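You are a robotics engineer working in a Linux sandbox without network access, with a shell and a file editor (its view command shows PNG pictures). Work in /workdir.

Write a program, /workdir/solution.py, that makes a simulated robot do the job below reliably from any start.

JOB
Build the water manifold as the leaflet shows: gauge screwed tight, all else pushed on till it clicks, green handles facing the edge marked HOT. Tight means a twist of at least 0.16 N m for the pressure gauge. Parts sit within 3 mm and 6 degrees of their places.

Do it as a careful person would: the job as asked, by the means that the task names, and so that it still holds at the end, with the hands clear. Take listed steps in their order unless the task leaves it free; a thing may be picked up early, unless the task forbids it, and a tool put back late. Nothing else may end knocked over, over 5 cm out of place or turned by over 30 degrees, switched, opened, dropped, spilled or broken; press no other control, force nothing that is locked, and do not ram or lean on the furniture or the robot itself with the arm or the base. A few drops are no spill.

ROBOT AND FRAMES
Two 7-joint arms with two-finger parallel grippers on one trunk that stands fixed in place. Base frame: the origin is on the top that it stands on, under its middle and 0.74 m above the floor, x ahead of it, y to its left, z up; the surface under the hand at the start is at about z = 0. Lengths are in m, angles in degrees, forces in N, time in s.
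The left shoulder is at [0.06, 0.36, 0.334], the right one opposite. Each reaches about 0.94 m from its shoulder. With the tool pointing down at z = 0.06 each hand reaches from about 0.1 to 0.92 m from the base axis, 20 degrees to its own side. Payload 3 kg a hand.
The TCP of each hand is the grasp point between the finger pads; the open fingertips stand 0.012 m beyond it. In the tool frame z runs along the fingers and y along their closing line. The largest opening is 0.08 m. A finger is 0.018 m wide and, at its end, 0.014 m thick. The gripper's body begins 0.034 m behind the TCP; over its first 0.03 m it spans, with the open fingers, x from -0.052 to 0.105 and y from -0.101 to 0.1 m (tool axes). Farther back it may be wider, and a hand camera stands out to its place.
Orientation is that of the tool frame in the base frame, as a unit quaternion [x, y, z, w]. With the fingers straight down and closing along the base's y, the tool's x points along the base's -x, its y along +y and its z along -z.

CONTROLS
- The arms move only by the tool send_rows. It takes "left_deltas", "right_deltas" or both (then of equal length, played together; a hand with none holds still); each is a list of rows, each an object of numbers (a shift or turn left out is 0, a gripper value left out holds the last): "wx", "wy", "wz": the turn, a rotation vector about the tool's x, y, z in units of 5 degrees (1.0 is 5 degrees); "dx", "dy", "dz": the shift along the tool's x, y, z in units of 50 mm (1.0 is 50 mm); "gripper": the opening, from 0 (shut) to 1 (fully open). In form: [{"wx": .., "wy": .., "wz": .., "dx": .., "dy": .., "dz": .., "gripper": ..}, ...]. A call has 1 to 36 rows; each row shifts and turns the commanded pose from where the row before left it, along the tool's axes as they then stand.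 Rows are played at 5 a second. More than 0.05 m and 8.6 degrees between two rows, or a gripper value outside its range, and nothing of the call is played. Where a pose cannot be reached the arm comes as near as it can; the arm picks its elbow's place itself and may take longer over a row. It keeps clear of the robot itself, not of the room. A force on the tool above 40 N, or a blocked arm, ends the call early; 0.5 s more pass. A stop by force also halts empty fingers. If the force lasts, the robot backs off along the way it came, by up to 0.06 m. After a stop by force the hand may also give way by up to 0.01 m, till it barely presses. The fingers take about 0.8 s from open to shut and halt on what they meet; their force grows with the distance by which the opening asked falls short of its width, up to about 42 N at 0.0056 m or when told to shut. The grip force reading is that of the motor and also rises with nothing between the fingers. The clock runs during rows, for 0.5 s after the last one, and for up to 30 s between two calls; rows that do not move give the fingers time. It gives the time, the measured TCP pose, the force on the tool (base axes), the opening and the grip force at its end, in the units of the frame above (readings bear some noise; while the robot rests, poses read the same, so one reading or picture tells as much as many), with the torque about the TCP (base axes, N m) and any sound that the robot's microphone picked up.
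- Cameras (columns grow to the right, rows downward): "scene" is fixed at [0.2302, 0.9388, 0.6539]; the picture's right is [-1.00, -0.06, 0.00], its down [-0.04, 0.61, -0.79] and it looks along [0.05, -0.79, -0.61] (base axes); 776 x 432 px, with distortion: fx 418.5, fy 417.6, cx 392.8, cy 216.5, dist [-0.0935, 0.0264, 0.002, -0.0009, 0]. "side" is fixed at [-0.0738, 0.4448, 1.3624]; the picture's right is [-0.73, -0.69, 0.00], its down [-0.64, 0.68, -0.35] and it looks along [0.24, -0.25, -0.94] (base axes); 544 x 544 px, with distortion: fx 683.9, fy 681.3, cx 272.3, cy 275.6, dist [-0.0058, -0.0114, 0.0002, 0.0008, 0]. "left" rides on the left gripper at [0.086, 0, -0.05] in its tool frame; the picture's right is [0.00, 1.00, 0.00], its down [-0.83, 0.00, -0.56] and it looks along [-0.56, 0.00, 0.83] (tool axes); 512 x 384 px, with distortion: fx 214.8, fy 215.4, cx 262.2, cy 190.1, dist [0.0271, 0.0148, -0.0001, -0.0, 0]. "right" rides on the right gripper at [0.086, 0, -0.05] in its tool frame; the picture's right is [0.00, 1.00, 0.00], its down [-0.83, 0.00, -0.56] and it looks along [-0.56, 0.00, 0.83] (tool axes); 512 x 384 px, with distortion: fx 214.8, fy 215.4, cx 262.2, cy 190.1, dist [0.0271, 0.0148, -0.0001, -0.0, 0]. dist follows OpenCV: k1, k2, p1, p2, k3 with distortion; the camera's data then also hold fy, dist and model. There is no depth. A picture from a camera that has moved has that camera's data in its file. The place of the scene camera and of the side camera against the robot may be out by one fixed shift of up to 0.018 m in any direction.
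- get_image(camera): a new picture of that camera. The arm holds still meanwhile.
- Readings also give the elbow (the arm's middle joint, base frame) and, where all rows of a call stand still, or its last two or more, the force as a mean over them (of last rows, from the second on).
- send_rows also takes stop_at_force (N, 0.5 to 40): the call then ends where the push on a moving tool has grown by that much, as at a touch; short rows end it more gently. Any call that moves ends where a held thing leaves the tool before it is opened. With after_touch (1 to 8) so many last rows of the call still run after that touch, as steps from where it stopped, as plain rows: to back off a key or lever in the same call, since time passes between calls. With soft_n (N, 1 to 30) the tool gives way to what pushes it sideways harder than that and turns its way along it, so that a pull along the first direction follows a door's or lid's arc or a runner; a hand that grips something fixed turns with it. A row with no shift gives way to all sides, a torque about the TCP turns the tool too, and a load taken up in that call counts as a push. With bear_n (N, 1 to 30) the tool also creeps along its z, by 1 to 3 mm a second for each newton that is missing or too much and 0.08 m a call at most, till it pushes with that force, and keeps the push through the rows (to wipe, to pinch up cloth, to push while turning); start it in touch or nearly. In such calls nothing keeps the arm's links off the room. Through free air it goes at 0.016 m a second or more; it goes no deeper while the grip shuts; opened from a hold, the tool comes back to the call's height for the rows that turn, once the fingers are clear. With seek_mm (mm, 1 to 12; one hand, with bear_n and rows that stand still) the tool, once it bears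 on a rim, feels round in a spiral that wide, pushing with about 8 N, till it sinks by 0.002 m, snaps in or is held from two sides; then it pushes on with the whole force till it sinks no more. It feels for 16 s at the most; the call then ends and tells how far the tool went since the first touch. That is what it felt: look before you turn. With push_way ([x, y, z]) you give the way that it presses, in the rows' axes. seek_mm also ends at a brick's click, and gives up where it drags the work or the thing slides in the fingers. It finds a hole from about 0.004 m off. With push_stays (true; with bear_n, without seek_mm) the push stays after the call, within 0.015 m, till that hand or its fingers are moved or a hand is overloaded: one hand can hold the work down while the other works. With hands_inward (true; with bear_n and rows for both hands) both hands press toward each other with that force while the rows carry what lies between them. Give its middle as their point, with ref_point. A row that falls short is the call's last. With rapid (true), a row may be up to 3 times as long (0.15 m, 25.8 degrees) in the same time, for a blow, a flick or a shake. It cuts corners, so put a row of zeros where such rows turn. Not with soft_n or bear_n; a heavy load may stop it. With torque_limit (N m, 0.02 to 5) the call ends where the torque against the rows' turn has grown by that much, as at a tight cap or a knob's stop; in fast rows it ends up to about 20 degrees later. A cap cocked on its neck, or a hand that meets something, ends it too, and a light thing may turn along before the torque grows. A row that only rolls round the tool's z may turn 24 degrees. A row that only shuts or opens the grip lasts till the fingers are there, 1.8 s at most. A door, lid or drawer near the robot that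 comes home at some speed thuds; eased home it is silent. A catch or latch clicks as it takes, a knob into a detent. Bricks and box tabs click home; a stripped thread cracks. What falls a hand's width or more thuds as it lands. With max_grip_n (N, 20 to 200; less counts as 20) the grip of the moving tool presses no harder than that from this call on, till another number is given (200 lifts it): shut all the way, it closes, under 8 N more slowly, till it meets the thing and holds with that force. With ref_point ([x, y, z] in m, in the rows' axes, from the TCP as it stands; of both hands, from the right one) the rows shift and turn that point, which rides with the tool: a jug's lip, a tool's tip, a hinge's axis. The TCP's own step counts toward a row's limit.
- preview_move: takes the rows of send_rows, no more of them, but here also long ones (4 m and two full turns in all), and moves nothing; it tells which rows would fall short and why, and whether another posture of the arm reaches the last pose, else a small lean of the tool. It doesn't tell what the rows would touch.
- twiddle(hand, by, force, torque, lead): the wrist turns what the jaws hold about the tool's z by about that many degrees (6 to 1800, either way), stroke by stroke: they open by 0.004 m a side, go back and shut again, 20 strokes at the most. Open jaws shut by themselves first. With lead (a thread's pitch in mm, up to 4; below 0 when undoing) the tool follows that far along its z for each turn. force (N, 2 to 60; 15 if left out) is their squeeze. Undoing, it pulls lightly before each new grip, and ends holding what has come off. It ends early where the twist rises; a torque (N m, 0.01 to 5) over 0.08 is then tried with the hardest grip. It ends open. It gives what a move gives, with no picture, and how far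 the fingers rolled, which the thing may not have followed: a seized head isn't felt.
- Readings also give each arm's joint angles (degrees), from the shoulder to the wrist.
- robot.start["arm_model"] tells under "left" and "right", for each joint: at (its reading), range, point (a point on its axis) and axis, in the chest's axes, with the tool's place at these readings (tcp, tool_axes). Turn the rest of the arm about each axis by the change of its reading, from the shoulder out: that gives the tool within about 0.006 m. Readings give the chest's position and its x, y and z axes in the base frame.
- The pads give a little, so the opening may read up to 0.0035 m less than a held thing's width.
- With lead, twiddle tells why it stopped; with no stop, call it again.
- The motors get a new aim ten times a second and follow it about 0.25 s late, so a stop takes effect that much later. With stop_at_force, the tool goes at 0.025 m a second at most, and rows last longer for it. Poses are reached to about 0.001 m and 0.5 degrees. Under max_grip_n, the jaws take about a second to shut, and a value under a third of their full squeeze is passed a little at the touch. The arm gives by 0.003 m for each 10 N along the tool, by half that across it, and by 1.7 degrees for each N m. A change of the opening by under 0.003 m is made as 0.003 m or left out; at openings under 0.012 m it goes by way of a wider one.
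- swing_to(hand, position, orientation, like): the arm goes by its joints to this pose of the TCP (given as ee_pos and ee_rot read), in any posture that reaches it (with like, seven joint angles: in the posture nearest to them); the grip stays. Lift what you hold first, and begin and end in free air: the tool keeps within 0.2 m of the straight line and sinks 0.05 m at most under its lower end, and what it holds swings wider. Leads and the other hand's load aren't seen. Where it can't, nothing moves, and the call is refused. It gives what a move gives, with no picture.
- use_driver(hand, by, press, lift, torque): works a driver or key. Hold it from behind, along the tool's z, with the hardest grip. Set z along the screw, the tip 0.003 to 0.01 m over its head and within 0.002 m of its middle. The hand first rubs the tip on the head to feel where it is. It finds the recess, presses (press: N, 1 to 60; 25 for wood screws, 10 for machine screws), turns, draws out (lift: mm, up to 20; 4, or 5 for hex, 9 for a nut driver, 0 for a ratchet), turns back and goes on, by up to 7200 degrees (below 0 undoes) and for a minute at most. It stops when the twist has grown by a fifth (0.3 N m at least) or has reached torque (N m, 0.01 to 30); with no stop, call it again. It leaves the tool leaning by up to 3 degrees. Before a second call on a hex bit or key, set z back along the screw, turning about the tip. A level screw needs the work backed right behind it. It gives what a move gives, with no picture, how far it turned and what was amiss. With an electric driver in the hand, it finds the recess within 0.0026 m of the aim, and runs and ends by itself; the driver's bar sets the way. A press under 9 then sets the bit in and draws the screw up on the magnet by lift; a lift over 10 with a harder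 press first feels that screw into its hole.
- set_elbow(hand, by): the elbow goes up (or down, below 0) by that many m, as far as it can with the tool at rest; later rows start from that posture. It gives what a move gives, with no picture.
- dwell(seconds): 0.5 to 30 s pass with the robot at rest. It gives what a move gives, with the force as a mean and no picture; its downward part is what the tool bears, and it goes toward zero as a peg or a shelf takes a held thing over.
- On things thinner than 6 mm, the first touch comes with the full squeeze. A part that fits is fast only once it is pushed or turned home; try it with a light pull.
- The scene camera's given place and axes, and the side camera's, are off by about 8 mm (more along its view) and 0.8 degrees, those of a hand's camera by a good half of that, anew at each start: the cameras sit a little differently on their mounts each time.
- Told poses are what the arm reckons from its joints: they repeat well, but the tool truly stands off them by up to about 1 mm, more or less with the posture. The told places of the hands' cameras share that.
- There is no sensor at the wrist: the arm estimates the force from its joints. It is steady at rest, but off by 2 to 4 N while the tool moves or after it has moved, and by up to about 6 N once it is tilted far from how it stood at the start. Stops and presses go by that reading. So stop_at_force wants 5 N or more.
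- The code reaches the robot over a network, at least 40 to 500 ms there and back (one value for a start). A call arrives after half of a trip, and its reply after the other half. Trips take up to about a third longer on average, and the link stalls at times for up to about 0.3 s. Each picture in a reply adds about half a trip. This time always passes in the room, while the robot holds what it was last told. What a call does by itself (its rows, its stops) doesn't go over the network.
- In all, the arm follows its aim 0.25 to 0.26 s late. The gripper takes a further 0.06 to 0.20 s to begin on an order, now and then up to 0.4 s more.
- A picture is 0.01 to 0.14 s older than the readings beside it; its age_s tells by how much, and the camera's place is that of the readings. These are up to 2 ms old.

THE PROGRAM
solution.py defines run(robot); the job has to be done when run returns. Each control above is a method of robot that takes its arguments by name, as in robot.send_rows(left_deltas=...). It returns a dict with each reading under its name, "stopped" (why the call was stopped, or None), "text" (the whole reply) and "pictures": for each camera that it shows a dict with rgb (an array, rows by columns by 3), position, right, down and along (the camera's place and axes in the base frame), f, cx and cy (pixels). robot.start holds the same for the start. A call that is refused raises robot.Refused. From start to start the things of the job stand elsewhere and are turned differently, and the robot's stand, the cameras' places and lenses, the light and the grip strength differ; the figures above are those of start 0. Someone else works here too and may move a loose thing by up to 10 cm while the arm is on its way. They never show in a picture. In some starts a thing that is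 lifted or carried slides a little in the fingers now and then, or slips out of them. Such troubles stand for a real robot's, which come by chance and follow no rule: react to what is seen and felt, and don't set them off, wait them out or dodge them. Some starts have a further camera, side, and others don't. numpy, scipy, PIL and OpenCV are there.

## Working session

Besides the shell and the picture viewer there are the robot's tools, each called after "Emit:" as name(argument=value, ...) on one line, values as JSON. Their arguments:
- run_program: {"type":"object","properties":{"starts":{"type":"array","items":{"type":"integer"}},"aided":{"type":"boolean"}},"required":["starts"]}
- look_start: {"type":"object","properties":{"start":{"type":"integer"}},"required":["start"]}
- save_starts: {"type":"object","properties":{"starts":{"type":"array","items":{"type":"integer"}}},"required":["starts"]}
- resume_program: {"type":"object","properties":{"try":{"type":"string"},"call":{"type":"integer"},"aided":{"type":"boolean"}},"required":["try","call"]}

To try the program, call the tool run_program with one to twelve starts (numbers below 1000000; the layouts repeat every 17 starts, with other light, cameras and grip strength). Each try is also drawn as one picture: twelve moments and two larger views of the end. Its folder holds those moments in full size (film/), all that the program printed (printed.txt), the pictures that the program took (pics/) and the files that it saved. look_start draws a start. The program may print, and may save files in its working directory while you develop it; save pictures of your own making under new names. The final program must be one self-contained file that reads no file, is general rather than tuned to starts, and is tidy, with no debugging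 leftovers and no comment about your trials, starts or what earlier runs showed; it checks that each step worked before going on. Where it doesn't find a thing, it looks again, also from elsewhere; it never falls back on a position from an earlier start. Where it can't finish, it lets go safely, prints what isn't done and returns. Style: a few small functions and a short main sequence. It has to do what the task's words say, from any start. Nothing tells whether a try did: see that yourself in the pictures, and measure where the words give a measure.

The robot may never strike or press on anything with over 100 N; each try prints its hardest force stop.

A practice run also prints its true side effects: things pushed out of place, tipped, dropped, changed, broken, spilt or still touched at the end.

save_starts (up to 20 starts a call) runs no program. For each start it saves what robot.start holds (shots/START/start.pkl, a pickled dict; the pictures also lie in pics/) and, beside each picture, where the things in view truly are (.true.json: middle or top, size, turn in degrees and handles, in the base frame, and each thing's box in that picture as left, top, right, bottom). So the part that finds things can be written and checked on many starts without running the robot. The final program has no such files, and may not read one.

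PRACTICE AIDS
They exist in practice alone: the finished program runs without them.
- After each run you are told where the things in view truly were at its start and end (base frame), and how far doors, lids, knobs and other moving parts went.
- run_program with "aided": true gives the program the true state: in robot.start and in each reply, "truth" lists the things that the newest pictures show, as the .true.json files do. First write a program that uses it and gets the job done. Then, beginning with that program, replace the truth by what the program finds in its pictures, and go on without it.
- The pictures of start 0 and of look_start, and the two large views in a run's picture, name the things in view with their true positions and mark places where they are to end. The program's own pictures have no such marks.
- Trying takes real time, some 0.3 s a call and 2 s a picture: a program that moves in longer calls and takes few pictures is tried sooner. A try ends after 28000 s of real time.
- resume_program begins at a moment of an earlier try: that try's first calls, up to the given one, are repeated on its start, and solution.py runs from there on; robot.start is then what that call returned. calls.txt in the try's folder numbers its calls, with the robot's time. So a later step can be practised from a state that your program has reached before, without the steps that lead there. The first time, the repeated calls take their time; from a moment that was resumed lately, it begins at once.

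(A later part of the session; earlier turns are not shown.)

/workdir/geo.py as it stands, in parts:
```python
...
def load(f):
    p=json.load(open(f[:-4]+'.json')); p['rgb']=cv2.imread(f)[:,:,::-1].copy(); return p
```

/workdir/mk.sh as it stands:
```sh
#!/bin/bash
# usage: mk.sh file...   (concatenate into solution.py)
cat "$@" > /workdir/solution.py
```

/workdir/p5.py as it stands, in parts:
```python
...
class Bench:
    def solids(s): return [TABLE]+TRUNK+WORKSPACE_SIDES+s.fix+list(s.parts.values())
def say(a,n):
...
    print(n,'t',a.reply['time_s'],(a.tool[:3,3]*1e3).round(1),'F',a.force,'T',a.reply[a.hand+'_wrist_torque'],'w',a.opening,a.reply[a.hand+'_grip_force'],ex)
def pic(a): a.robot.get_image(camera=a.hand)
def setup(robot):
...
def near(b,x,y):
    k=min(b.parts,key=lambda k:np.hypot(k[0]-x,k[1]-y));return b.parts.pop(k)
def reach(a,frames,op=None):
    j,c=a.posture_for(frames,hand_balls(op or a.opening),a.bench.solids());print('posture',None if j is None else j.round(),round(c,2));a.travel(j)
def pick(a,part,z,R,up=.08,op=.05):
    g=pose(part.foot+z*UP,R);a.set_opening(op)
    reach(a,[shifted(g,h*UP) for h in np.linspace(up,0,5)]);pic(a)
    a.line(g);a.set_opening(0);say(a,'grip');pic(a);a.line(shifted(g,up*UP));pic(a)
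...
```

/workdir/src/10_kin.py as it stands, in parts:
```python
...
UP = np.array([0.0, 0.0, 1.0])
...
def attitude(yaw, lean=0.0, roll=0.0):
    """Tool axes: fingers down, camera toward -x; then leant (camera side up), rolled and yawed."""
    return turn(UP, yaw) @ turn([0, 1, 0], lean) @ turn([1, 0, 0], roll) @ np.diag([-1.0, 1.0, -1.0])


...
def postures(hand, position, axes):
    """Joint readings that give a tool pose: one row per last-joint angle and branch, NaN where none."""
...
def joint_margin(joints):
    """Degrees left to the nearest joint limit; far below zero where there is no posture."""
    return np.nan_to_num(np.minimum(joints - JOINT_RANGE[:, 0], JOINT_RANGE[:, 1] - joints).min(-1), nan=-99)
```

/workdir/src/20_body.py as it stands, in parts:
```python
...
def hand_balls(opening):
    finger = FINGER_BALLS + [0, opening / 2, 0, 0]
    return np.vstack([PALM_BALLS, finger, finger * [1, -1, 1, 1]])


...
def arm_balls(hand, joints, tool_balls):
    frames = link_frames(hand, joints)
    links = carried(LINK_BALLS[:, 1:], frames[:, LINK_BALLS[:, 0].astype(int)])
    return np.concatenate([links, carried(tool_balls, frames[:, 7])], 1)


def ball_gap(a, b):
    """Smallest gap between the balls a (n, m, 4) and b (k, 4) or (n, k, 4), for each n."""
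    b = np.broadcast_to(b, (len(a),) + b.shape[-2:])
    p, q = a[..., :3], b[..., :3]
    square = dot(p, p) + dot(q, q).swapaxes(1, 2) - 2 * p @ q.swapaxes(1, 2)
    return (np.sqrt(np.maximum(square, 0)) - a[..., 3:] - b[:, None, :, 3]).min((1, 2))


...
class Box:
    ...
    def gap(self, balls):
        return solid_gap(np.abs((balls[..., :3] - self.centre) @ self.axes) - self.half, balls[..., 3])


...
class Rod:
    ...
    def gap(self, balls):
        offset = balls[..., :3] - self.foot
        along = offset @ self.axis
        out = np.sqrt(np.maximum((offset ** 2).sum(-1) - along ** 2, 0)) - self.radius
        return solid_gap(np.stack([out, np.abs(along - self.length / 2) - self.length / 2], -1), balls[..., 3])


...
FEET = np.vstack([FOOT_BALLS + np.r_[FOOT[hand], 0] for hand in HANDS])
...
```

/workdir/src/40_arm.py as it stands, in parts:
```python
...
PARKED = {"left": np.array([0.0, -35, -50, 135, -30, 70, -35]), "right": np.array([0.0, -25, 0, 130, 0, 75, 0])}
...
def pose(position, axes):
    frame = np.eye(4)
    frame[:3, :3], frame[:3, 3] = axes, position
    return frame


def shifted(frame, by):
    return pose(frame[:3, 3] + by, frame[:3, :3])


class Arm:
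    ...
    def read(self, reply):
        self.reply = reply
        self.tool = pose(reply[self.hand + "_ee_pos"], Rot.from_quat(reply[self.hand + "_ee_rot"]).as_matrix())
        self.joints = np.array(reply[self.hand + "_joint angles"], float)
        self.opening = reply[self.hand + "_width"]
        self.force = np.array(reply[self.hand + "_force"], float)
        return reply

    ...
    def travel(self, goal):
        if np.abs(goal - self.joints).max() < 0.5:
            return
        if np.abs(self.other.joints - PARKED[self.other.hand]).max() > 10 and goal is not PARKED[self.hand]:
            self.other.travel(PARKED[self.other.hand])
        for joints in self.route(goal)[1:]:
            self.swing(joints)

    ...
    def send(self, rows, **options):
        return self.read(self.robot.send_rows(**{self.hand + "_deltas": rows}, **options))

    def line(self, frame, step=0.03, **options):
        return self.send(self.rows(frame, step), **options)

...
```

```bash
cd /workdir && cat p5.py && cat geo.py ba.py mont.py ov.py
```

```text
A=np.array;I=np.eye(3)
class Bench:
    def solids(s): return [TABLE]+TRUNK+WORKSPACE_SIDES+s.fix+list(s.parts.values())
def say(a,n):
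    t=a.reply['text'].split('\n');ex=[l for l in t if not l.startswith(("left","right","chest","time_s"))];ex=[l[:95] for l in ex]
    print(n,'t',a.reply['time_s'],(a.tool[:3,3]*1e3).round(1),'F',a.force,'T',a.reply[a.hand+'_wrist_torque'],'w',a.opening,a.reply[a.hand+'_grip_force'],ex)
def pic(a): a.robot.get_image(camera=a.hand)
def setup(robot):
    np.set_printoptions(suppress=True,linewidth=200,precision=3)
    b=Bench();b.arms={h:Arm(robot,h,b) for h in HANDS}
    b.fix=[Box(A([.315,.19,.009]),I,(.11,.2,.009)),Box(A([.285,.555,.01]),I,(.08,.05,.01)),Box(A([.305,-.195,.01]),I,(.095,.026,.01))]
    for x in(.267,.363):
        b.fix.append(Box(A([x,.19,.037]),I,(.016,.18,.02)))
        b.fix+=[Rod(A([x,.045+.058*k,0]),UP,.009,.079) for k in range(6)]
    R=turn([0,1,0],30);b.fix.append(Box(A([.5,.17,0])+R@A([.01,0,.15]),R,(.01,.25,.15)))
    b.parts={}
    for i,t in enumerate(robot.start['truth']):
        c=A(t['centre']);c[2]=0
        if 'valve' in t['name']:y=np.radians(t['yaw']-90);c-=.0055*A([np.cos(y),np.sin(y),0])
        b.parts[tuple(np.round(c[:2]*1000).astype(int).tolist())]=Rod(c,UP,t['size'][0]/2,t['size'][2])
    b.parts[370,-195]=Rod(A([.37,-.195,0]),UP,.025,.055)
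    return b
def near(b,x,y):
    k=min(b.parts,key=lambda k:np.hypot(k[0]-x,k[1]-y));return b.parts.pop(k)
def reach(a,frames,op=None):
    j,c=a.posture_for(frames,hand_balls(op or a.opening),a.bench.solids());print('posture',None if j is None else j.round(),round(c,2));a.travel(j)
def pick(a,part,z,R,up=.08,op=.05):
    g=pose(part.foot+z*UP,R);a.set_opening(op)
    reach(a,[shifted(g,h*UP) for h in np.linspace(up,0,5)]);pic(a)
    a.line(g);a.set_opening(0);say(a,'grip');pic(a);a.line(shifted(g,up*UP));pic(a)
    a.load=A([(*(R.T@((h-z)*UP)),part.radius) for h in np.linspace(part.radius*.5,part.length-part.radius,6)])
def push(a,at,z,R,off=(0,0,0),F=30):
    g=pose(A(at)+z*UP+A(off)/1e3,R)
    reach(a,[shifted(g,h*UP) for h in np.linspace(.035,-.015,4)]);pic(a)
    a.line(shifted(g,.006*UP));say(a,'above');pic(a)
    a.line(shifted(g,-.025*UP),step=.003,stop_at_force=6);say(a,'touch')
    a.send([{'dx':0.}]*3,bear_n=F,seek_mm=4,push_way=(R.T@-UP).tolist());say(a,'seek');pic(a)
    a.line(shifted(a.tool,.003*UP),step=.003);say(a,'pull')
    a.set_opening(a.opening+.012);say(a,'open');a.load=None
    a.line(shifted(a.tool,.05*UP));pic(a)
def run(robot):
    b=setup(robot);L,R=b.arms['left'],b.arms['right']
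    L.travel(PARKED['left'])
    v=near(b,291,-44);pick(R,v,.05,attitude(2));push(R,[.363,.277,.079],.05,attitude(0))
    b.parts[1,9999]=Rod(A([.363,.277,.06]),UP,.0135,.06)
    v=near(b,192,-53);pick(R,v,.05,attitude(-6,30));push(R,[.363,.219,.079],.05,attitude(0,30),(1.5,1.5,0))
    b.parts[2,9999]=Rod(A([.363,.219,.06]),UP,.0135,.06)
    v=near(b,300,-195);pick(R,v,.088,attitude(0,0),.05);push(R,[.267,.335,.079],.088,attitude(0),(-2,0,0))
    b.parts[3,9999]=Rod(A([.267,.335,.06]),UP,.0135,.106)
    v=near(b,422,427);pick(L,v,.02,attitude(0,0));push(L,[.267,.045,.079],.02,attitude(0),(0,3,0))
import numpy as np, cv2, pickle, json
def K(p): return np.array([[p['f'],0,p['cx']],[0,p.get('fy',p['f']),p['cy']],[0,0,1.]])
def Rm(p): return np.array([p['right'],p['down'],p['along']],float)
def ray(p,uv):
    uv=np.asarray(uv,float).reshape(-1,1,2)
    n=cv2.undistortPoints(uv,K(p),np.array(p.get('dist',[0]*5),float)).reshape(-1,2)
    d=np.c_[n,np.ones(len(n))]@Rm(p)
    return d/np.linalg.norm(d,axis=1,keepdims=True)
def onz(p,uv,z):
    d=ray(p,uv); o=np.array(p['position'])
    return o+d*((z-o[2])/d[:,2:3])
def proj(p,X):
    X=(np.asarray(X,float).reshape(-1,3)-np.array(p['position']))@Rm(p).T
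    return cv2.projectPoints(X,np.zeros(3),np.zeros(3),K(p),np.array(p.get('dist',[0]*5),float))[0].reshape(-1,2)
def tri(obs):
    A=np.zeros((3,3));b=np.zeros(3)
    for p,uv in obs:
        d=ray(p,uv)[0];M=np.eye(3)-np.outer(d,d);A+=M;b+=M@np.array(p['position'])
    return np.linalg.solve(A,b)
def load(f):
    p=json.load(open(f[:-4]+'.json')); p['rgb']=cv2.imread(f)[:,:,::-1].copy(); return p
from geo import *
import glob,sys
from scipy.optimize import least_squares
from scipy.spatial.transform import Rotation as Rot
from scipy import ndimage as ni
np.set_printoptions(precision=2,suppress=True,linewidth=200)
def flat(p,c,half,res):
    g=np.arange(-half,half+res/2,res);X,Y=np.meshgrid(g,g,indexing='ij')
    m=proj(p,np.stack([c[0]+X,c[1]+Y,c[2]+0*X],-1)).reshape(*X.shape,2).astype(np.float32)
    return cv2.remap(p['rgb'].astype(np.float32),m[...,0],m[...,1],cv2.INTER_CUBIC),g
def ringk(r,res,w=0.0005):
    g=np.arange(-int((r+3*w)/res),int((r+3*w)/res)+1)*res;d=np.hypot(*np.meshgrid(g,g))
    k=(d-r)*np.exp(-.5*((d-r)/w)**2);k[k>0]/=k[k>0].sum();k[k<0]/=-k[k<0].sum();return k.astype(np.float32)
def disc(p,c,r=0.0064,search=0.008):
    res=0.0002;im,g=flat(p,c,search+r+0.002,res)
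    ch=im[...,0]-0.7*im[...,2]
    s=cv2.filter2D(ch,-1,ringk(r,res));n=int((r+.002)/res);s=s[n:-n,n:-n];g=g[n:-n]
    i,j=np.unravel_index(s.argmax(),s.shape)
    return np.array([c[0]+g[i],c[1]+g[j],c[2]]),s.max()
def corr(p,e):
    q=dict(p);R=Rm(p);q['position']=np.array(p['position'])+e[:3]@R
    R2=Rot.from_rotvec(e[3:6]).as_matrix()@R;q['right'],q['down'],q['along']=R2;return q
if __name__=='__main__':
    fs=[f for f in sorted(glob.glob('runs/005_start11/pics/*right.png')) if '000_' not in f][:8]
    P=[load(f) for f in fs]
    X0=np.array([(x,0.048+0.058*k,0.085) for x in (0.26,0.356) for k in range(6)]);X0=np.delete(X0,6,0)
    e=np.zeros(6);X=X0.copy()
    for it in range(3):
        obs=[]
        for a,p in enumerate(P):
            q=corr(p,e)
            for b,x in enumerate(X):
                uv=proj(q,x)[0]
                if not(15<uv[0]<497 and 15<uv[1]<255):continue
                c,s=disc(q,x,search=0.02 if it==0 else 0.002)
                if s>15:obs.append((a,b,proj(q,c)[0]))
        def res(v):
            Q=[corr(p,v[:6]) for p in P];XX=v[6:].reshape(-1,3)
            return np.concatenate([proj(Q[a],XX[b])[0]-uv for a,b,uv in obs])
        r=least_squares(res,np.r_[e,X.ravel()],loss='soft_l1',f_scale=0.5,x_scale=1e-3);e=r.x[:6];X=r.x[6:].reshape(-1,3)
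        print(len(obs),np.abs(r.fun).mean(),e[:3]*1e3,np.degrees(e[3:]))
    print(X*1e3)
    rr=r.fun.reshape(-1,2);A=np.array([o[0] for o in obs])
    for a in range(len(P)):print(a,(A==a).sum(),rr[A==a].mean(0),rr[A==a].std(0))
    for r in (.0058,.006,.0062,.0064,.0066,.0068):print(r,np.mean([disc(corr(P[5],e),x,r,0.002)[1] for x in X[:4]]))
    cv2.imwrite('v/a.png',np.vstack([np.hstack([flat(corr(P[a],e),x,0.015,0.0002)[0] for x in list(X[[0,1,2,6,7]])+[[X[6,0],X[0,1],X[0,2]]]]) for a in (0,5,7)])[:,:,::-1].clip(0,255).astype("u1"))
    q=corr(P[1],e)
    print(onz(corr(P[0],e),np.array([(33,187),(33,309)])/1.1,0.06)*1e3)
import sys,cv2,numpy as np
out=sys.argv[1]; cols=int(sys.argv[2]); sc=float(sys.argv[3]); fs=sys.argv[4:]
ims=[cv2.imread(f) for f in fs]
ims=[cv2.resize(i,None,fx=sc,fy=sc,interpolation=cv2.INTER_AREA if sc<1 else cv2.INTER_CUBIC) for i in ims]
h=max(i.shape[0] for i in ims); w=max(i.shape[1] for i in ims)
rows=(len(ims)+cols-1)//cols
M=np.zeros((rows*h,cols*w,3),np.uint8)
for k,(i,f) in enumerate(zip(ims,fs)):
    r,c=divmod(k,cols); M[r*h:r*h+i.shape[0],c*w:c*w+i.shape[1]]=i
    cv2.putText(M,f[-28:],(c*w+3,r*h+12),0,0.4,(0,255,255),1)
cv2.imwrite(out,M)
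from ba import *
def circle(c,r,ax=2,n=40):
    t=np.linspace(0,2*np.pi,n);o=np.zeros((n,3));o[:,(ax+1)%3]=r*np.cos(t);o[:,(ax+2)%3]=r*np.sin(t);return o+c
def box(c,h,R=np.eye(3)):
    L=[]
    for a in range(3):
        for s in(-1,1):
            for t in(-1,1):
                o=np.zeros((12,3));o[:,a]=np.linspace(-1,1,12);o[:,(a+1)%3]=s;o[:,(a+2)%3]=t;L.append((o*h)@R.T+c)
    return L
def draw(p,L,sc=3,crop=None,col=(0,255,0)):
    im=cv2.resize(p['rgb'][:,:,::-1],None,fx=sc,fy=sc,interpolation=cv2.INTER_CUBIC)
    for l in L:
        if ((l-p['position'])@np.array(p['along'])).min()<0.02:continue
        u=(proj(p,l)+.5)*sc-.5
        if np.abs(u).max()<5000:cv2.polylines(im,[(u*16).astype(np.int32)],False,col,1,cv2.LINE_AA,4)
    if crop:im=im[crop[1]*sc:crop[3]*sc,crop[0]*sc:crop[2]*sc]
    return im
if __name__=='__main__':
    e=np.r_[np.array([9.06,0.81,8.54])/1e3,np.radians([-0.21,0.02,-0.3])]
    G=lambda n:corr(load(f'runs/005_start11/pics/{n:03d}_right.png'),e)
    L=box(np.array([.315,.19,.009]),np.array([.11,.2,.009]))
    for x in(.267,.363):
        for y in(.015,.365):L.append(circle(np.array([x,y,.04]),.014,1))
        for y in(.081,.309):L+=box(np.array([x,y,.038]),np.array([.018,.005,.02]))
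        for k in range(6):L+=[circle(np.array([x,.045+.058*k,.079]),.008),circle(np.array([x,.045+.058*k,.055]),.0105)]
    L+=[circle(np.array([.06,.36,0]),.0716),circle(np.array([.06,.36,0.14]),.055)]
    L2=box(np.array([.305,-.195,.01]),np.array([.1,.024,.01]))+[circle(np.array([.365,-.195,.04]),.025),circle(np.array([.365,-.195,.022]),.025)]
    for x in(.235,.3):L2+=[circle(np.array([x,-.195,z]),r) for z,r in((.106,.005),(.098,.011),(.02,.0135))]
    for x,y in[(.316,-.115),(.242,-.108),(.411,-.066)]:L2+=[circle(np.array([x,y,z]),r) for z,r in((.06,.0125),(0.06,.008),(0,.0135))]
    a=draw(G(10),L,3,(100,0,420,280));b=draw(G(6),L,3,(200,30,520-8,310))
    c=draw(G(24),L2,3,(100,0,420,280));d=draw(G(27),L2,3,(20,0,332,280))
    cv2.imwrite('v/a.png',np.vstack([np.hstack([a,b]),np.hstack([c,d])]))
```

View /workdir/start0/pics/000_side.png

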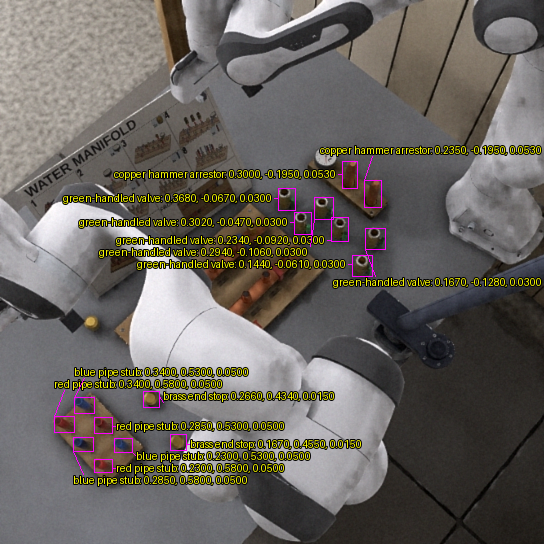

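```bash
cd /workdir && ls runs/005_start11/pics/*.png | wc -l && ls runs/009_start11/ runs/009_start11/pics | head -60 && python mont.py v/a.png 3 1 runs/005_start11/pics/00{1,3,6}_right.png runs/005_start11/pics/0{10,24,27}_right.png
```

```text
19
runs/009_start11/:
calls.txt
film
film.png
pics
printed.txt
solution.py

runs/009_start11/pics:
000_left.json
000_left.png
000_right.json
000_right.png
000_scene.json
000_scene.png
000_side.json
000_side.png
006_right.json
006_right.png
009_right.json
009_right.png
012_right.json
012_right.png
015_right.json
015_right.png
018_right.json
018_right.png
022_right.json
022_right.png
026_right.json
026_right.png
033_right.json
033_right.png
036_right.json
036_right.png
038_right.json
038_right.png
043_right.json
043_right.png
046_right.json
046_right.png
050_right.json
050_right.png
054_right.json
054_right.png
059_right.json
059_right.png
063_right.json
063_right.png
065_right.json
065_right.png[ WARN:0@0.018] global loadsave.cpp:275 findDecoder imread_('runs/005_start11/pics/001_right.png'): can't open/read file: check file path/integrity
Traceback (most recent call last):
  File "/workdir/mont.py", line 4, in <module>
    ims=[cv2.resize(i,None,fx=sc,fy=sc,interpolation=cv2.INTER_AREA if sc<1 else cv2.INTER_CUBIC) for i in ims]
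         ~~~~~~~~~~^^^^^^^^^^^^^^^^^^^^^^^^^^^^^^^^^^^^^^^^^^^^^^^^^^^^^^^^^^^^^^^^^^^^^^^^^^^^^^
cv2.error: OpenCV(4.12.0) /io/opencv/modules/imgproc/src/resize.cpp:4208: error: (-215:Assertion failed) !ssize.empty() in function 'resize'
```

View /workdir/v/a.png

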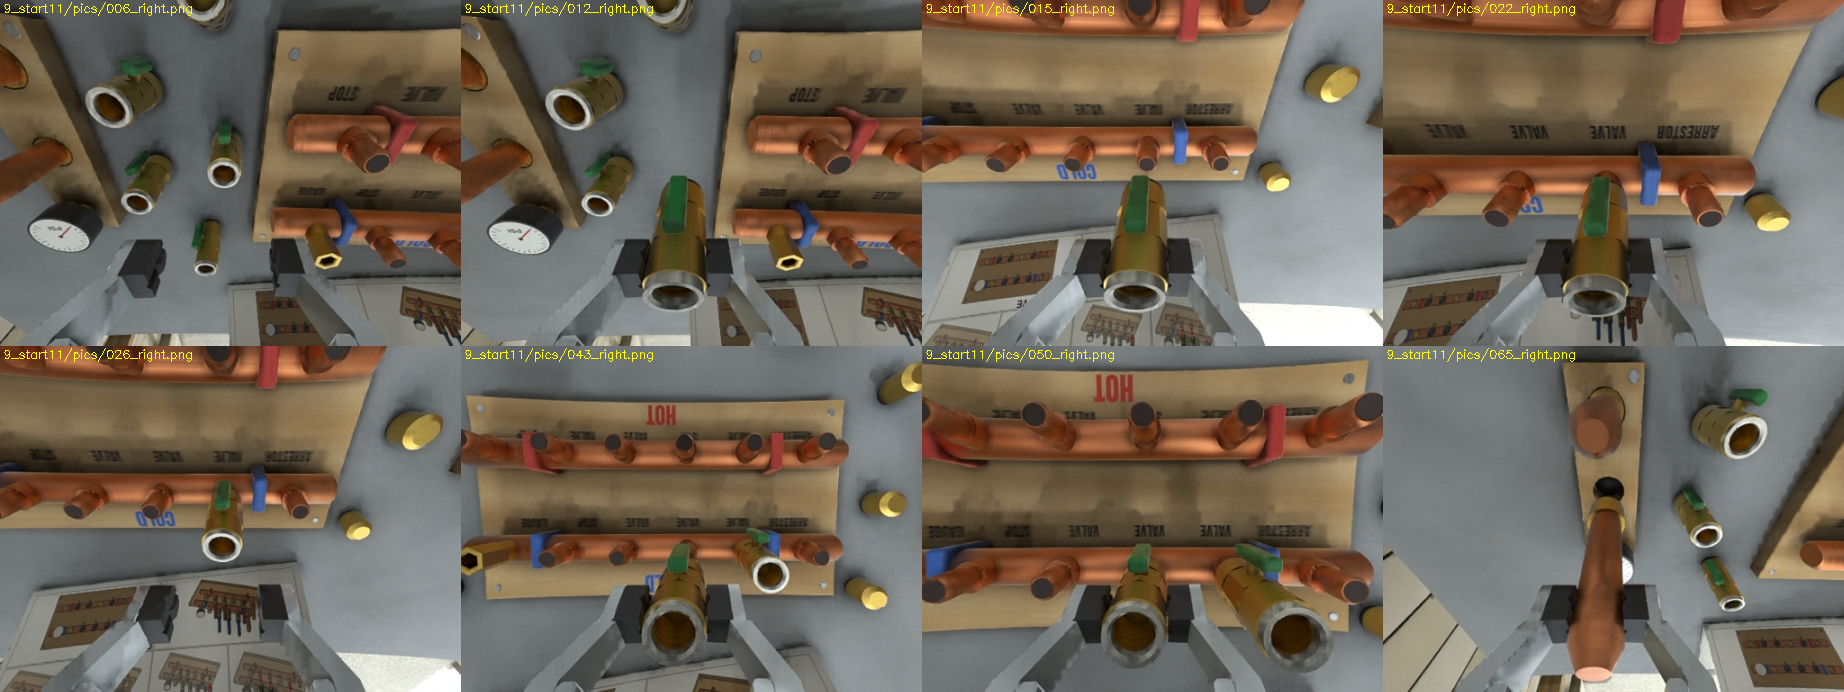

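```bash
cd /workdir && cat > dev.py <<'E'
import glob
exec(''.join(open(f).read() for f in sorted(glob.glob('/workdir/src/[0-8]*.py'))))
np.set_printoptions(suppress=True,linewidth=200,precision=3)
A=np.array
E
cat > t.py <<'E'
from dev import *
for Rr,name in ((attitude(0),'v'),(attitude(0,15),'l15'),(attitude(0,30),'l30'),(attitude(45),'y45'),(attitude(90),'y90'),(attitude(0,0,15),'roll15'),(attitude(0,0,-15),'roll-15')):
  for z in (0.15,0.2):
    J=postures('right',A([.267,.335,z]),Rr);J=J[joint_margin(J)>5]
    B=arm_balls('right',J,hand_balls(0.03));O=arm_balls('left',PARKED['left'],hand_balls(.08))[0]
    g=ball_gap(B[:,5:],O[1:]);f=ball_gap(B[:,20:],FEET)
    nat=np.argmin(np.abs(J[:,2])+np.abs(J[:,4]));k=g.argmax()
    D=np.linalg.norm(B[nat,:,None,:3]-O[None,:,:3],axis=-1)-B[nat,:,None,3]-O[None,:,3]
    print(name,z,'nat',J[nat].round(),g[nat].round(3),f[nat].round(3),np.unravel_index(D.argmin(),D.shape),'best',J[k].round(),g[k].round(3),f[k].round(3))
E
python t.py; grep -n "swing_to\|refus" runs/009_start11/calls.txt | tail -8 | cut -c1-250; tail -12 runs/009_start11/printed.txt | cut -c1-250
```

```text
v 0.15 nat [71. 43.  4. 82. -3. 55. 75.] 0.003 0.069 (np.int64(24), np.int64(3)) best [-147.  -63. -118.   79.  -56.   71.   99.] 0.039 0.069
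v 0.2 nat [70. 39.  4. 81. -3. 60. 75.] 0.023 0.101 (np.int64(24), np.int64(3)) best [-138.  -49. -135.   79.  -35.   67.   91.] 0.041 0.101
l15 0.15 nat [70. 46.  1. 75. 15. 64. 63.] 0.052 0.095 (np.int64(24), np.int64(3)) best [-130.  -50. -150.   76.   -9.   63.   75.] 0.059 0.095
l15 0.2 nat [64. 43.  9. 74.  9. 68. 67.] 0.06 0.129 (np.int64(88), np.int64(2)) best [-149.  -65. -113.   72.  -44.   77.   91.] 0.06 0.129
l30 0.15 nat [61. 52.  8. 67. 22. 75. 59.] 0.083 0.123 (np.int64(88), np.int64(2)) best [-142.  -63. -132.   67.  -14.   73.   75.] 0.083 0.123
l30 0.2 nat [65. 49.  2. 65. 26. 80. 59.] 0.085 0.149 (np.int64(88), np.int64(2)) best [-141.  -58. -133.   66.  -10.   77.   75.] 0.085 0.149
y45 0.15 nat [76. 43. -3. 82.  3. 55. 27.] -0.001 0.086 (np.int64(24), np.int64(3)) best [-153.  -83.  -95.   77.  -82.   87.   59.] 0.055 0.086
y45 0.2 nat [76. 39. -4. 81.  3. 60. 27.] 0.019 0.113 (np.int64(24), np.int64(3)) best [-150.  -65. -109.   77.  -61.   79.   55.] 0.062 0.113
y90 0.15 nat [ 74.  43.  -1.  82.   1.  55. -17.] 0.0 0.065 (np.int64(24), np.int64(3)) best [-149.  -69. -112.   78.  -64.   75.   11.] 0.044 0.065
y90 0.2 nat [ 74.  39.  -1.  81.   1.  60. -17.] 0.02 0.096 (np.int64(24), np.int64(3)) best [-141.  -51. -130.   79.  -40.   68.    3.] 0.046 0.096
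roll15 0.15 nat [67. 37.  7. 97.  1. 32. 71.] 0.012 0.071 (np.int64(24), np.int64(3)) best [-134.  -42. -150.   96.  -25.   34.   87.] 0.042 0.071
roll15 0.2 nat [67. 33.  7. 97.  2. 37. 71.] 0.022 0.102 (np.int64(24), np.int64(3)) best [-143.  -41. -138.   95.  -33.   41.   91.] 0.039 0.102
roll-15 0.15 nat [75. 55. -2. 58. -3. 81. 75.] 0.002 0.066 (np.int64(24), np.int64(4)) best [ 44.  77.  72.  54. -67.  99.  95.] 0.033 0.066
roll-15 0.2 nat [75. 52. -1. 56. -3. 87. 75.] 0.025 0.098 (np.int64(24), np.int64(4)) best [-132.  -66. -122.   53.  -51.   97.   91.] 0.044 0.098
24:24 31.2 s swing_to
25:25 33.3 s swing_to
26:26 35.4 s swing_to
33:33 42.3 s swing_to
34:34 44.2 s swing_to
35:35 46.0 s swing_to
47:47 61.6 s swing_to
48:48 63.9 s swing_to
    v=near(b,300,-195);pick(R,v,.088,attitude(0,0),.05);push(R,[.267,.335,.079],.088,attitude(0),(-2,0,0))
                                                        ~~~~^^^^^^^^^^^^^^^^^^^^^^^^^^^^^^^^^^^^^^^^^^^^^^
  File "solution.py", line 369, in push
    reach(a,[shifted(g,h*UP) for h in np.linspace(.035,-.015,4)]);pic(a)
    ~~~~~^^^^^^^^^^^^^^^^^^^^^^^^^^^^^^^^^^^^^^^^^^^^^^^^^^^^^^^^
  File "solution.py", line 361, in reach
    j,c=a.posture_for(frames,hand_balls(op or a.opening),a.bench.solids());print('posture',None if j is None else j.round(),round(c,2));a.travel(j)
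                                                                                                                                        ~~~~~~~~^^^
  File "solution.py", line 307, in travel
    if np.abs(goal - self.joints).max() < 0.5:
              ~~~~~^~~~~~~~~~~~~
TypeError: unsupported operand type(s) for -: 'NoneType' and 'float'
```

```bash
cd /workdir && python - <<'E'
s=open('p5.py').read()
s=s[:s.index('def run(robot)')]
open('p5lib.py','w').write(s)
E
cat > p6.py <<'E'
def run(robot):
    b=setup(robot);L,R=b.arms['left'],b.arms['right']
    L.travel(PARKED['left'])
    v=near(b,370,-195);pick(R,v,.047,attitude(0),.06,op=.075)
    g=pose(A([.363,.045,.079+.047]),attitude(0))
    reach(R,[shifted(g,h*UP) for h in np.linspace(.035,-.015,4)]);pic(R)
    R.line(shifted(g,.006*UP));say(R,'above');pic(R)
    R.line(shifted(g,-.025*UP),step=.003,stop_at_force=6);say(R,'touch');pic(R)
    R.send([{'dx':0.}]*3,bear_n=8,seek_mm=4);say(R,'seek');pic(R)
    for k in range(3):
        R.read(robot.twiddle(hand='right',by=720,lead=1.4,torque=0.22));say(R,'tw');print([l for l in R.reply['text'].split('\n') if not l.startswith(('left','right_','chest'))]);pic(R)
        print(R.reply['stopped'])
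    R.line(shifted(R.tool,.05*UP));pic(R)
E
./mk.sh src/{00,10,20,40}_*.py p5lib.py p6.py
```

```text
(no output)
```

Emit:
run_program(starts=[11], aided=true)

```text
start 11: the program crashed; ended at 4 s after 2 calls; force stops 0; side effects: none; picture: runs/010_start11/film.png
truly, at the start (base frame, m): copper hammer arrestor middle [0.235, -0.195, 0.053], turned -98.0 degrees; green-handled valve middle [0.092, 0.02, 0.03], turned -95.0 degrees; red pipe stub middle [0.23, 0.58, 0.05], turned -90.0 degrees; brass end stop middle [0.193, 0.449, 0.015], turned -86.0 degrees; green-handled valve middle [0.187, -0.053, 0.03], turned -96.0 degrees; red pipe stub middle [0.285, 0.53, 0.05], turned -90.0 degrees; green-handled valve middle [0.286, -0.044, 0.03], turned -88.0 degrees; red pipe stub middle [0.34, 0.58, 0.05], turned -90.0 degrees; brass end stop middle [0.422, 0.427, 0.015], turned -97.0 degrees; copper hammer arrestor middle [0.3, -0.195, 0.053], turned -98.0 degrees; green-handled valve middle [0.242, -0.108, 0.03], turned -116.0 degrees; blue pipe stub middle [0.23, 0.53, 0.05], turned -90.0 degrees; green-handled valve middle [0.411, -0.066, 0.03], turned -56.0 degrees; blue pipe stub middle [0.285, 0.58, 0.05], turned -90.0 degrees; green-handled valve middle [0.316, -0.115, 0.03], turned -73.0 degrees; blue pipe stub middle [0.34, 0.53, 0.05], turned -90.0 degrees
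truly, at the end (base frame, m): copper hammer arrestor middle [0.235, -0.195, 0.053], turned -98.0 degrees; green-handled valve middle [0.092, 0.02, 0.03], turned -95.0 degrees; red pipe stub middle [0.23, 0.58, 0.05], turned -90.0 degrees; brass end stop middle [0.193, 0.449, 0.015], turned -86.0 degrees; green-handled valve middle [0.187, -0.053, 0.03], turned -96.0 degrees; red pipe stub middle [0.285, 0.53, 0.05], turned -90.0 degrees; green-handled valve middle [0.286, -0.044, 0.03], turned -88.0 degrees; red pipe stub middle [0.34, 0.58, 0.05], turned -90.0 degrees; brass end stop middle [0.422, 0.427, 0.015], turned -97.0 degrees; copper hammer arrestor middle [0.3, -0.195, 0.053], turned -98.0 degrees; green-handled valve middle [0.242, -0.108, 0.03], turned -116.0 degrees; blue pipe stub middle [0.23, 0.53, 0.05], turned -90.0 degrees; green-handled valve middle [0.411, -0.066, 0.03], turned -56.0 degrees; blue pipe stub middle [0.285, 0.58, 0.05], turned -90.0 degrees; green-handled valve middle [0.316, -0.115, 0.03], turned -73.0 degrees; blue pipe stub middle [0.34, 0.53, 0.05], turned -90.0 degrees
posture None inf
Traceback (most recent call last):
  File "solution.py", line 379, in run
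    v=near(b,370,-195);pick(R,v,.047,attitude(0),.06,op=.075)
                       ~~~~^^^^^^^^^^^^^^^^^^^^^^^^^^^^^^^^^^
  File "solution.py", line 364, in pick
    reach(a,[shifted(g,h*UP) for h in np.linspace(up,0,5)]);pic(a)
    ~~~~~^^^^^^^^^^^^^^^^^^^^^^^^^^^^^^^^^^^^^^^^^^^^^^^^^^
  File "solution.py", line 361, in reach
    j,c=a.posture_for(frames,hand_balls(op or a.opening),a.bench.solids());print('posture',None if j is None else j.round(),round(c,2));a.travel(j)
                                                                                                                                        ~~~~~~~~^^^
  File "solution.py", line 307, in travel
    if np.abs(goal - self.joints).max() < 0.5:
              ~~~~~^~~~~~~~~~~~~
TypeError: unsupported operand type(s) for -: 'NoneType' and 'float'
```

```bash
cd /workdir && cat > fake.py <<'E'
import pickle,json,numpy as np
class Fake:
    """kinematics-only stand-in"""
    class Refused(Exception):pass
    def __init__(s,n,G):
        s.G=G;s.start=pickle.load(open(f'/workdir/shots/{n}/start.pkl','rb'))
        tr={}
        import glob
        for f in glob.glob(f'/workdir/shots/{n}/**/*.true.json',recursive=True):
            d=json.load(open(f));d=d if isinstance(d,list) else d.get('things',d)
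            for t in d:
                c=t.get('centre') or t.get('middle');tr[tuple(np.round(c,3))]=dict(t,centre=c)
        s.start['truth']=list(tr.values());s.r=dict(s.start);s.r['stopped']=None;s.r['text']='';s.calls=0
    def put(s,h,j):
        f=s.G['link_frames'](h,j)[0,7];s.r=dict(s.r);s.calls+=1
        s.r[h+'_joint angles']=list(j);s.r[h+'_ee_pos']=f[:3,3].tolist();s.r[h+'_ee_rot']=s.G['Rot'].from_matrix(f[:3,:3]).as_quat().tolist();s.r['time_s']+=1.5;return s.r
    def swing_to(s,hand,position,orientation,like):return s.put(hand,np.array(like))
    def get_image(s,camera):return {}
    def twiddle(s,**k):return s.r
    def send_rows(s,**k):
        G=s.G
        for h in('left','right'):
            if h+'_deltas' in k:
                j=np.array(s.r[h+'_joint angles']);f=G['link_frames'](h,j)[0,7];p,R=f[:3,3].copy(),f[:3,:3]
                for r in k[h+'_deltas']:
                    p=p+R@np.array([r.get(a,0) for a in('dx','dy','dz')])*.05;R=R@G['Rot'].from_rotvec(np.array([r.get(a,0) for a in('wx','wy','wz')])*5,degrees=True).as_matrix()
                    if 'gripper' in r:s.r=dict(s.r);s.r[h+'_width']=max(r['gripper']*.08,.026)
                    J=G['postures'](h,p,R);d=np.nan_to_num(np.abs(J-j).sum(1),nan=1e9);j=J[d.argmin()]
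                s.put(h,j)
        return s.r
E
cat > dry.py <<'E'
import sys,fake
G={};exec(compile(open('solution.py').read(),'solution.py','exec'),G);G['run'](fake.Fake(int(sys.argv[1]),G))
E
sed -i 's/pick(R,v,.047,attitude(0)/pick(R,v,.047,attitude(170)/; s/.079+.047\]),attitude(0))/.079+.047]),attitude(60))/' p6.py; ./mk.sh src/{00,10,20,40}_*.py p5lib.py p6.py; python dry.py 11 2>&1 | grep -v "^\[\|^None\|^tw" | cut -c1-150 | tail
```

```text
posture [-73.  36.  87. 159. -66.  40. -97.] 1.94
grip t 13.5 [ 370. -195.   47.] F [0. 0. 0.] T [0.0, 0.0, 0.0] w 0.026 0.0 ['']
posture [ 43.   9.  10. 136.  -3.  35.  -5.] 0.29
above t 21.0 [363.  45. 132.] F [0. 0. 0.] T [0.0, 0.0, 0.0] w 0.026 0.0 ['']
touch t 22.5 [363.  45. 101.] F [0. 0. 0.] T [0.0, 0.0, 0.0] w 0.026 0.0 ['']
seek t 24.0 [363.  45. 101.] F [0. 0. 0.] T [0.0, 0.0, 0.0] w 0.026 0.0 ['']
```

```bash
cd /workdir && cat > t.py <<'E'
from dev import *
exec(open('p5lib.py').read())
import fake
r=fake.Fake(11,globals());b=setup(r);v=near(b,370,-195);a=b.arms['right']
for y in (150,170,180,200):
  for z in (.047,.107):
    J=postures('right',A([.37,-.195,z]),attitude(y));J=J[joint_margin(J)>3];j=J[np.argmin(np.abs(J[:,2])+np.abs(J[:,4]))]
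    B=arm_balls('right',j,hand_balls(.075))
    print(y,z,j.round(),[round(float(s.gap(B[:,10:])[0]),3) for s in b.solids() if s.gap(B[:,10:])[0]<.02],ball_gap(B[:,20:],FEET),ball_gap(B[:,23:],B[:,:11]))
E
python t.py
```

```text
150 0.047 [  27.   11.    1.  163.   -1.    6. -121.] [0.018, 0.008] [0.183] [0.154]
150 0.107 [  36.   -3.   -8.  165.   -1.   18. -121.] [] [0.205] [0.15]
170 0.047 [  27.   11.    1.  163.   -1.    6. -141.] [0.004] [0.183] [0.154]
170 0.107 [  36.   -3.   -8.  165.   -1.   18. -141.] [] [0.213] [0.15]
180 0.047 [  29.   11.   -1.  163.    1.    6. -153.] [0.006] [0.184] [0.156]
180 0.107 [  20.   -3.    9.  165.    1.   18. -153.] [] [0.214] [0.136]
200 0.047 [  29.   11.   -1.  163.    1.    6. -173.] [0.02, 0.004] [0.184] [0.156]
200 0.107 [  20.   -3.    9.  165.    1.   18. -173.] [] [0.214] [0.136]
```

Emit:
run_program(starts=[11], aided=true)

```text
start 11: the program ran to its end; ended at 161 s after 28 calls; force stops 0; side effects: none; picture: runs/011_start11/film.png
truly, at the start (base frame, m): copper hammer arrestor middle [0.235, -0.195, 0.053], turned -98.0 degrees; green-handled valve middle [0.092, 0.02, 0.03], turned -95.0 degrees; red pipe stub middle [0.23, 0.58, 0.05], turned -90.0 degrees; brass end stop middle [0.193, 0.449, 0.015], turned -86.0 degrees; green-handled valve middle [0.187, -0.053, 0.03], turned -96.0 degrees; red pipe stub middle [0.285, 0.53, 0.05], turned -90.0 degrees; green-handled valve middle [0.286, -0.044, 0.03], turned -88.0 degrees; red pipe stub middle [0.34, 0.58, 0.05], turned -90.0 degrees; brass end stop middle [0.422, 0.427, 0.015], turned -97.0 degrees; copper hammer arrestor middle [0.3, -0.195, 0.053], turned -98.0 degrees; green-handled valve middle [0.242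, -0.108, 0.03], turned -116.0 degrees; blue pipe stub middle [0.23, 0.53, 0.05], turned -90.0 degrees; green-handled valve middle [0.411, -0.066, 0.03], turned -56.0 degrees; blue pipe stub middle [0.285, 0.58, 0.05], turned -90.0 degrees; green-handled valve middle [0.316, -0.115, 0.03], turned -73.0 degrees; blue pipe stub middle [0.34, 0.53, 0.05], turned -90.0 degrees
truly, at the end (base frame, m): copper hammer arrestor middle [0.235, -0.195, 0.053], turned -98.0 degrees; green-handled valve middle [0.092, 0.02, 0.03], turned -95.0 degrees; red pipe stub middle [0.23, 0.58, 0.05], turned -90.0 degrees; brass end stop middle [0.193, 0.449, 0.015], turned -86.0 degrees; green-handled valve middle [0.187, -0.053, 0.03], turned -96.0 degrees; red pipe stub middle [0.285, 0.53, 0.05], turned -90.0 degrees; green-handled valve middle [0.286, -0.044, 0.03], turned -88.0 degrees; red pipe stub middle [0.34, 0.58, 0.05], turned -90.0 degrees; brass end stop middle [0.422, 0.427, 0.015], turned -97.0 degrees; copper hammer arrestor middle [0.3, -0.195, 0.053], turned -98.0 degrees; green-handled valve middle [0.242, -0.108, 0.03], turned -116.0 degrees; blue pipe stub middle [0.23, 0.53, 0.05], turned -90.0 degrees; green-handled valve middle [0.411, -0.066, 0.03], turned -56.0 degrees; blue pipe stub middle [0.285, 0.58, 0.05], turned -90.0 degrees; green-handled valve middle [0.316, -0.115, 0.03], turned -73.0 degrees; blue pipe stub middle [0.34, 0.53, 0.05], turned -90.0 degrees
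posture [-73.  36.  87. 159. -66.  40. -97.] 1.94
grip t 11.5 [ 370.8 -195.2   47.1] F [ 0.5 -1.3  1.3] T [0.17, -0.14, 0.21] w 0.049 30.1 []
posture [ 43.   9.  10. 136.  -3.  35.  -5.] 0.29
above t 21.0 [363.8  45.3 132.3] F [ 0.3 -1.1 -0.8] T [0.0, 0.13, -0.11] w 0.049 30.4 []
touch t 23.3 [363.   44.8 117.3] F [ 0.8 -1.8  2. ] T [-0.02, -0.03, -0.01] w 0.049 30.4 ['stopped in row 7 (right hand): the force on the tool changed by as much as was asked; the comma']
seek t 28.1 [362.5  44.2 112.8] F [ 0.3 -2.9  0. ] T [0.35, -0.2, 0.07] w 0.049 30.1 ['the right tool went since the first touch: [-0.0005, -0.0005, -0.0041]', 'stopped in row 3 (right hand): it sank and bears again, or is held from two sides; the commande']
tw t 81.2 [363.   45.3 110.3] F [-0.5 -1.4 -0.2] T [-0.01, -0.07, -0.15] w 0.0739 0.0 ['fingers rolled: 720.0', 'strokes: 6']
['time_s: 81.2', 'fingers rolled: 720.0', 'strokes: 6']
None
tw t 145.5 [363.   44.9 108.2] F [1.1 0.  0. ] T [-0.13, 0.05, -0.04] w 0.0735 0.0 ['fingers rolled: 675.0', 'strokes: 7', 'stopped: the twist at the wrist rose to the torque asked for']
['time_s: 145.5', 'fingers rolled: 675.0', 'strokes: 7', 'stopped: the twist at the wrist rose to the torque asked for']
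the twist at the wrist rose to the torque asked for
tw t 159.0 [363.2  44.7 108.1] F [ 0.   0.3 -1.3] T [-0.08, -0.08, -0.21] w 0.0746 0.0 ['fingers rolled: 0.0', 'strokes: 2', 'stopped: the twist at the wrist rose to the torque asked for']
['time_s: 159.0', 'fingers rolled: 0.0', 'strokes: 2', 'stopped: the twist at the wrist rose to the torque asked for']
the twist at the wrist rose to the torque asked for
```

```bash
cd /workdir && python mont.py v/a.png 4 0.9 $(ls runs/011_start11/pics/*right.png | sed -n '2,12p'); cat runs/011_start11/calls.txt | tail -5; ls runs/011_start11 runs/011_start11/film
```

```text
24 145.6 s get_image
25 159.0 s twiddle
26 159.2 s get_image
27 160.3 s send_rows
28 160.5 s get_image
runs/011_start11:
calls.txt
film
film.png
pics
printed.txt
solution.py

runs/011_start11/film:
00_0s.png
01_6s.png
02_6s.png
03_12s.png
04_18s.png
05_23s.png
06_23s.png
07_81s.png
08_145s.png
09_159s.png
10_159s.png
11_161s.png
```

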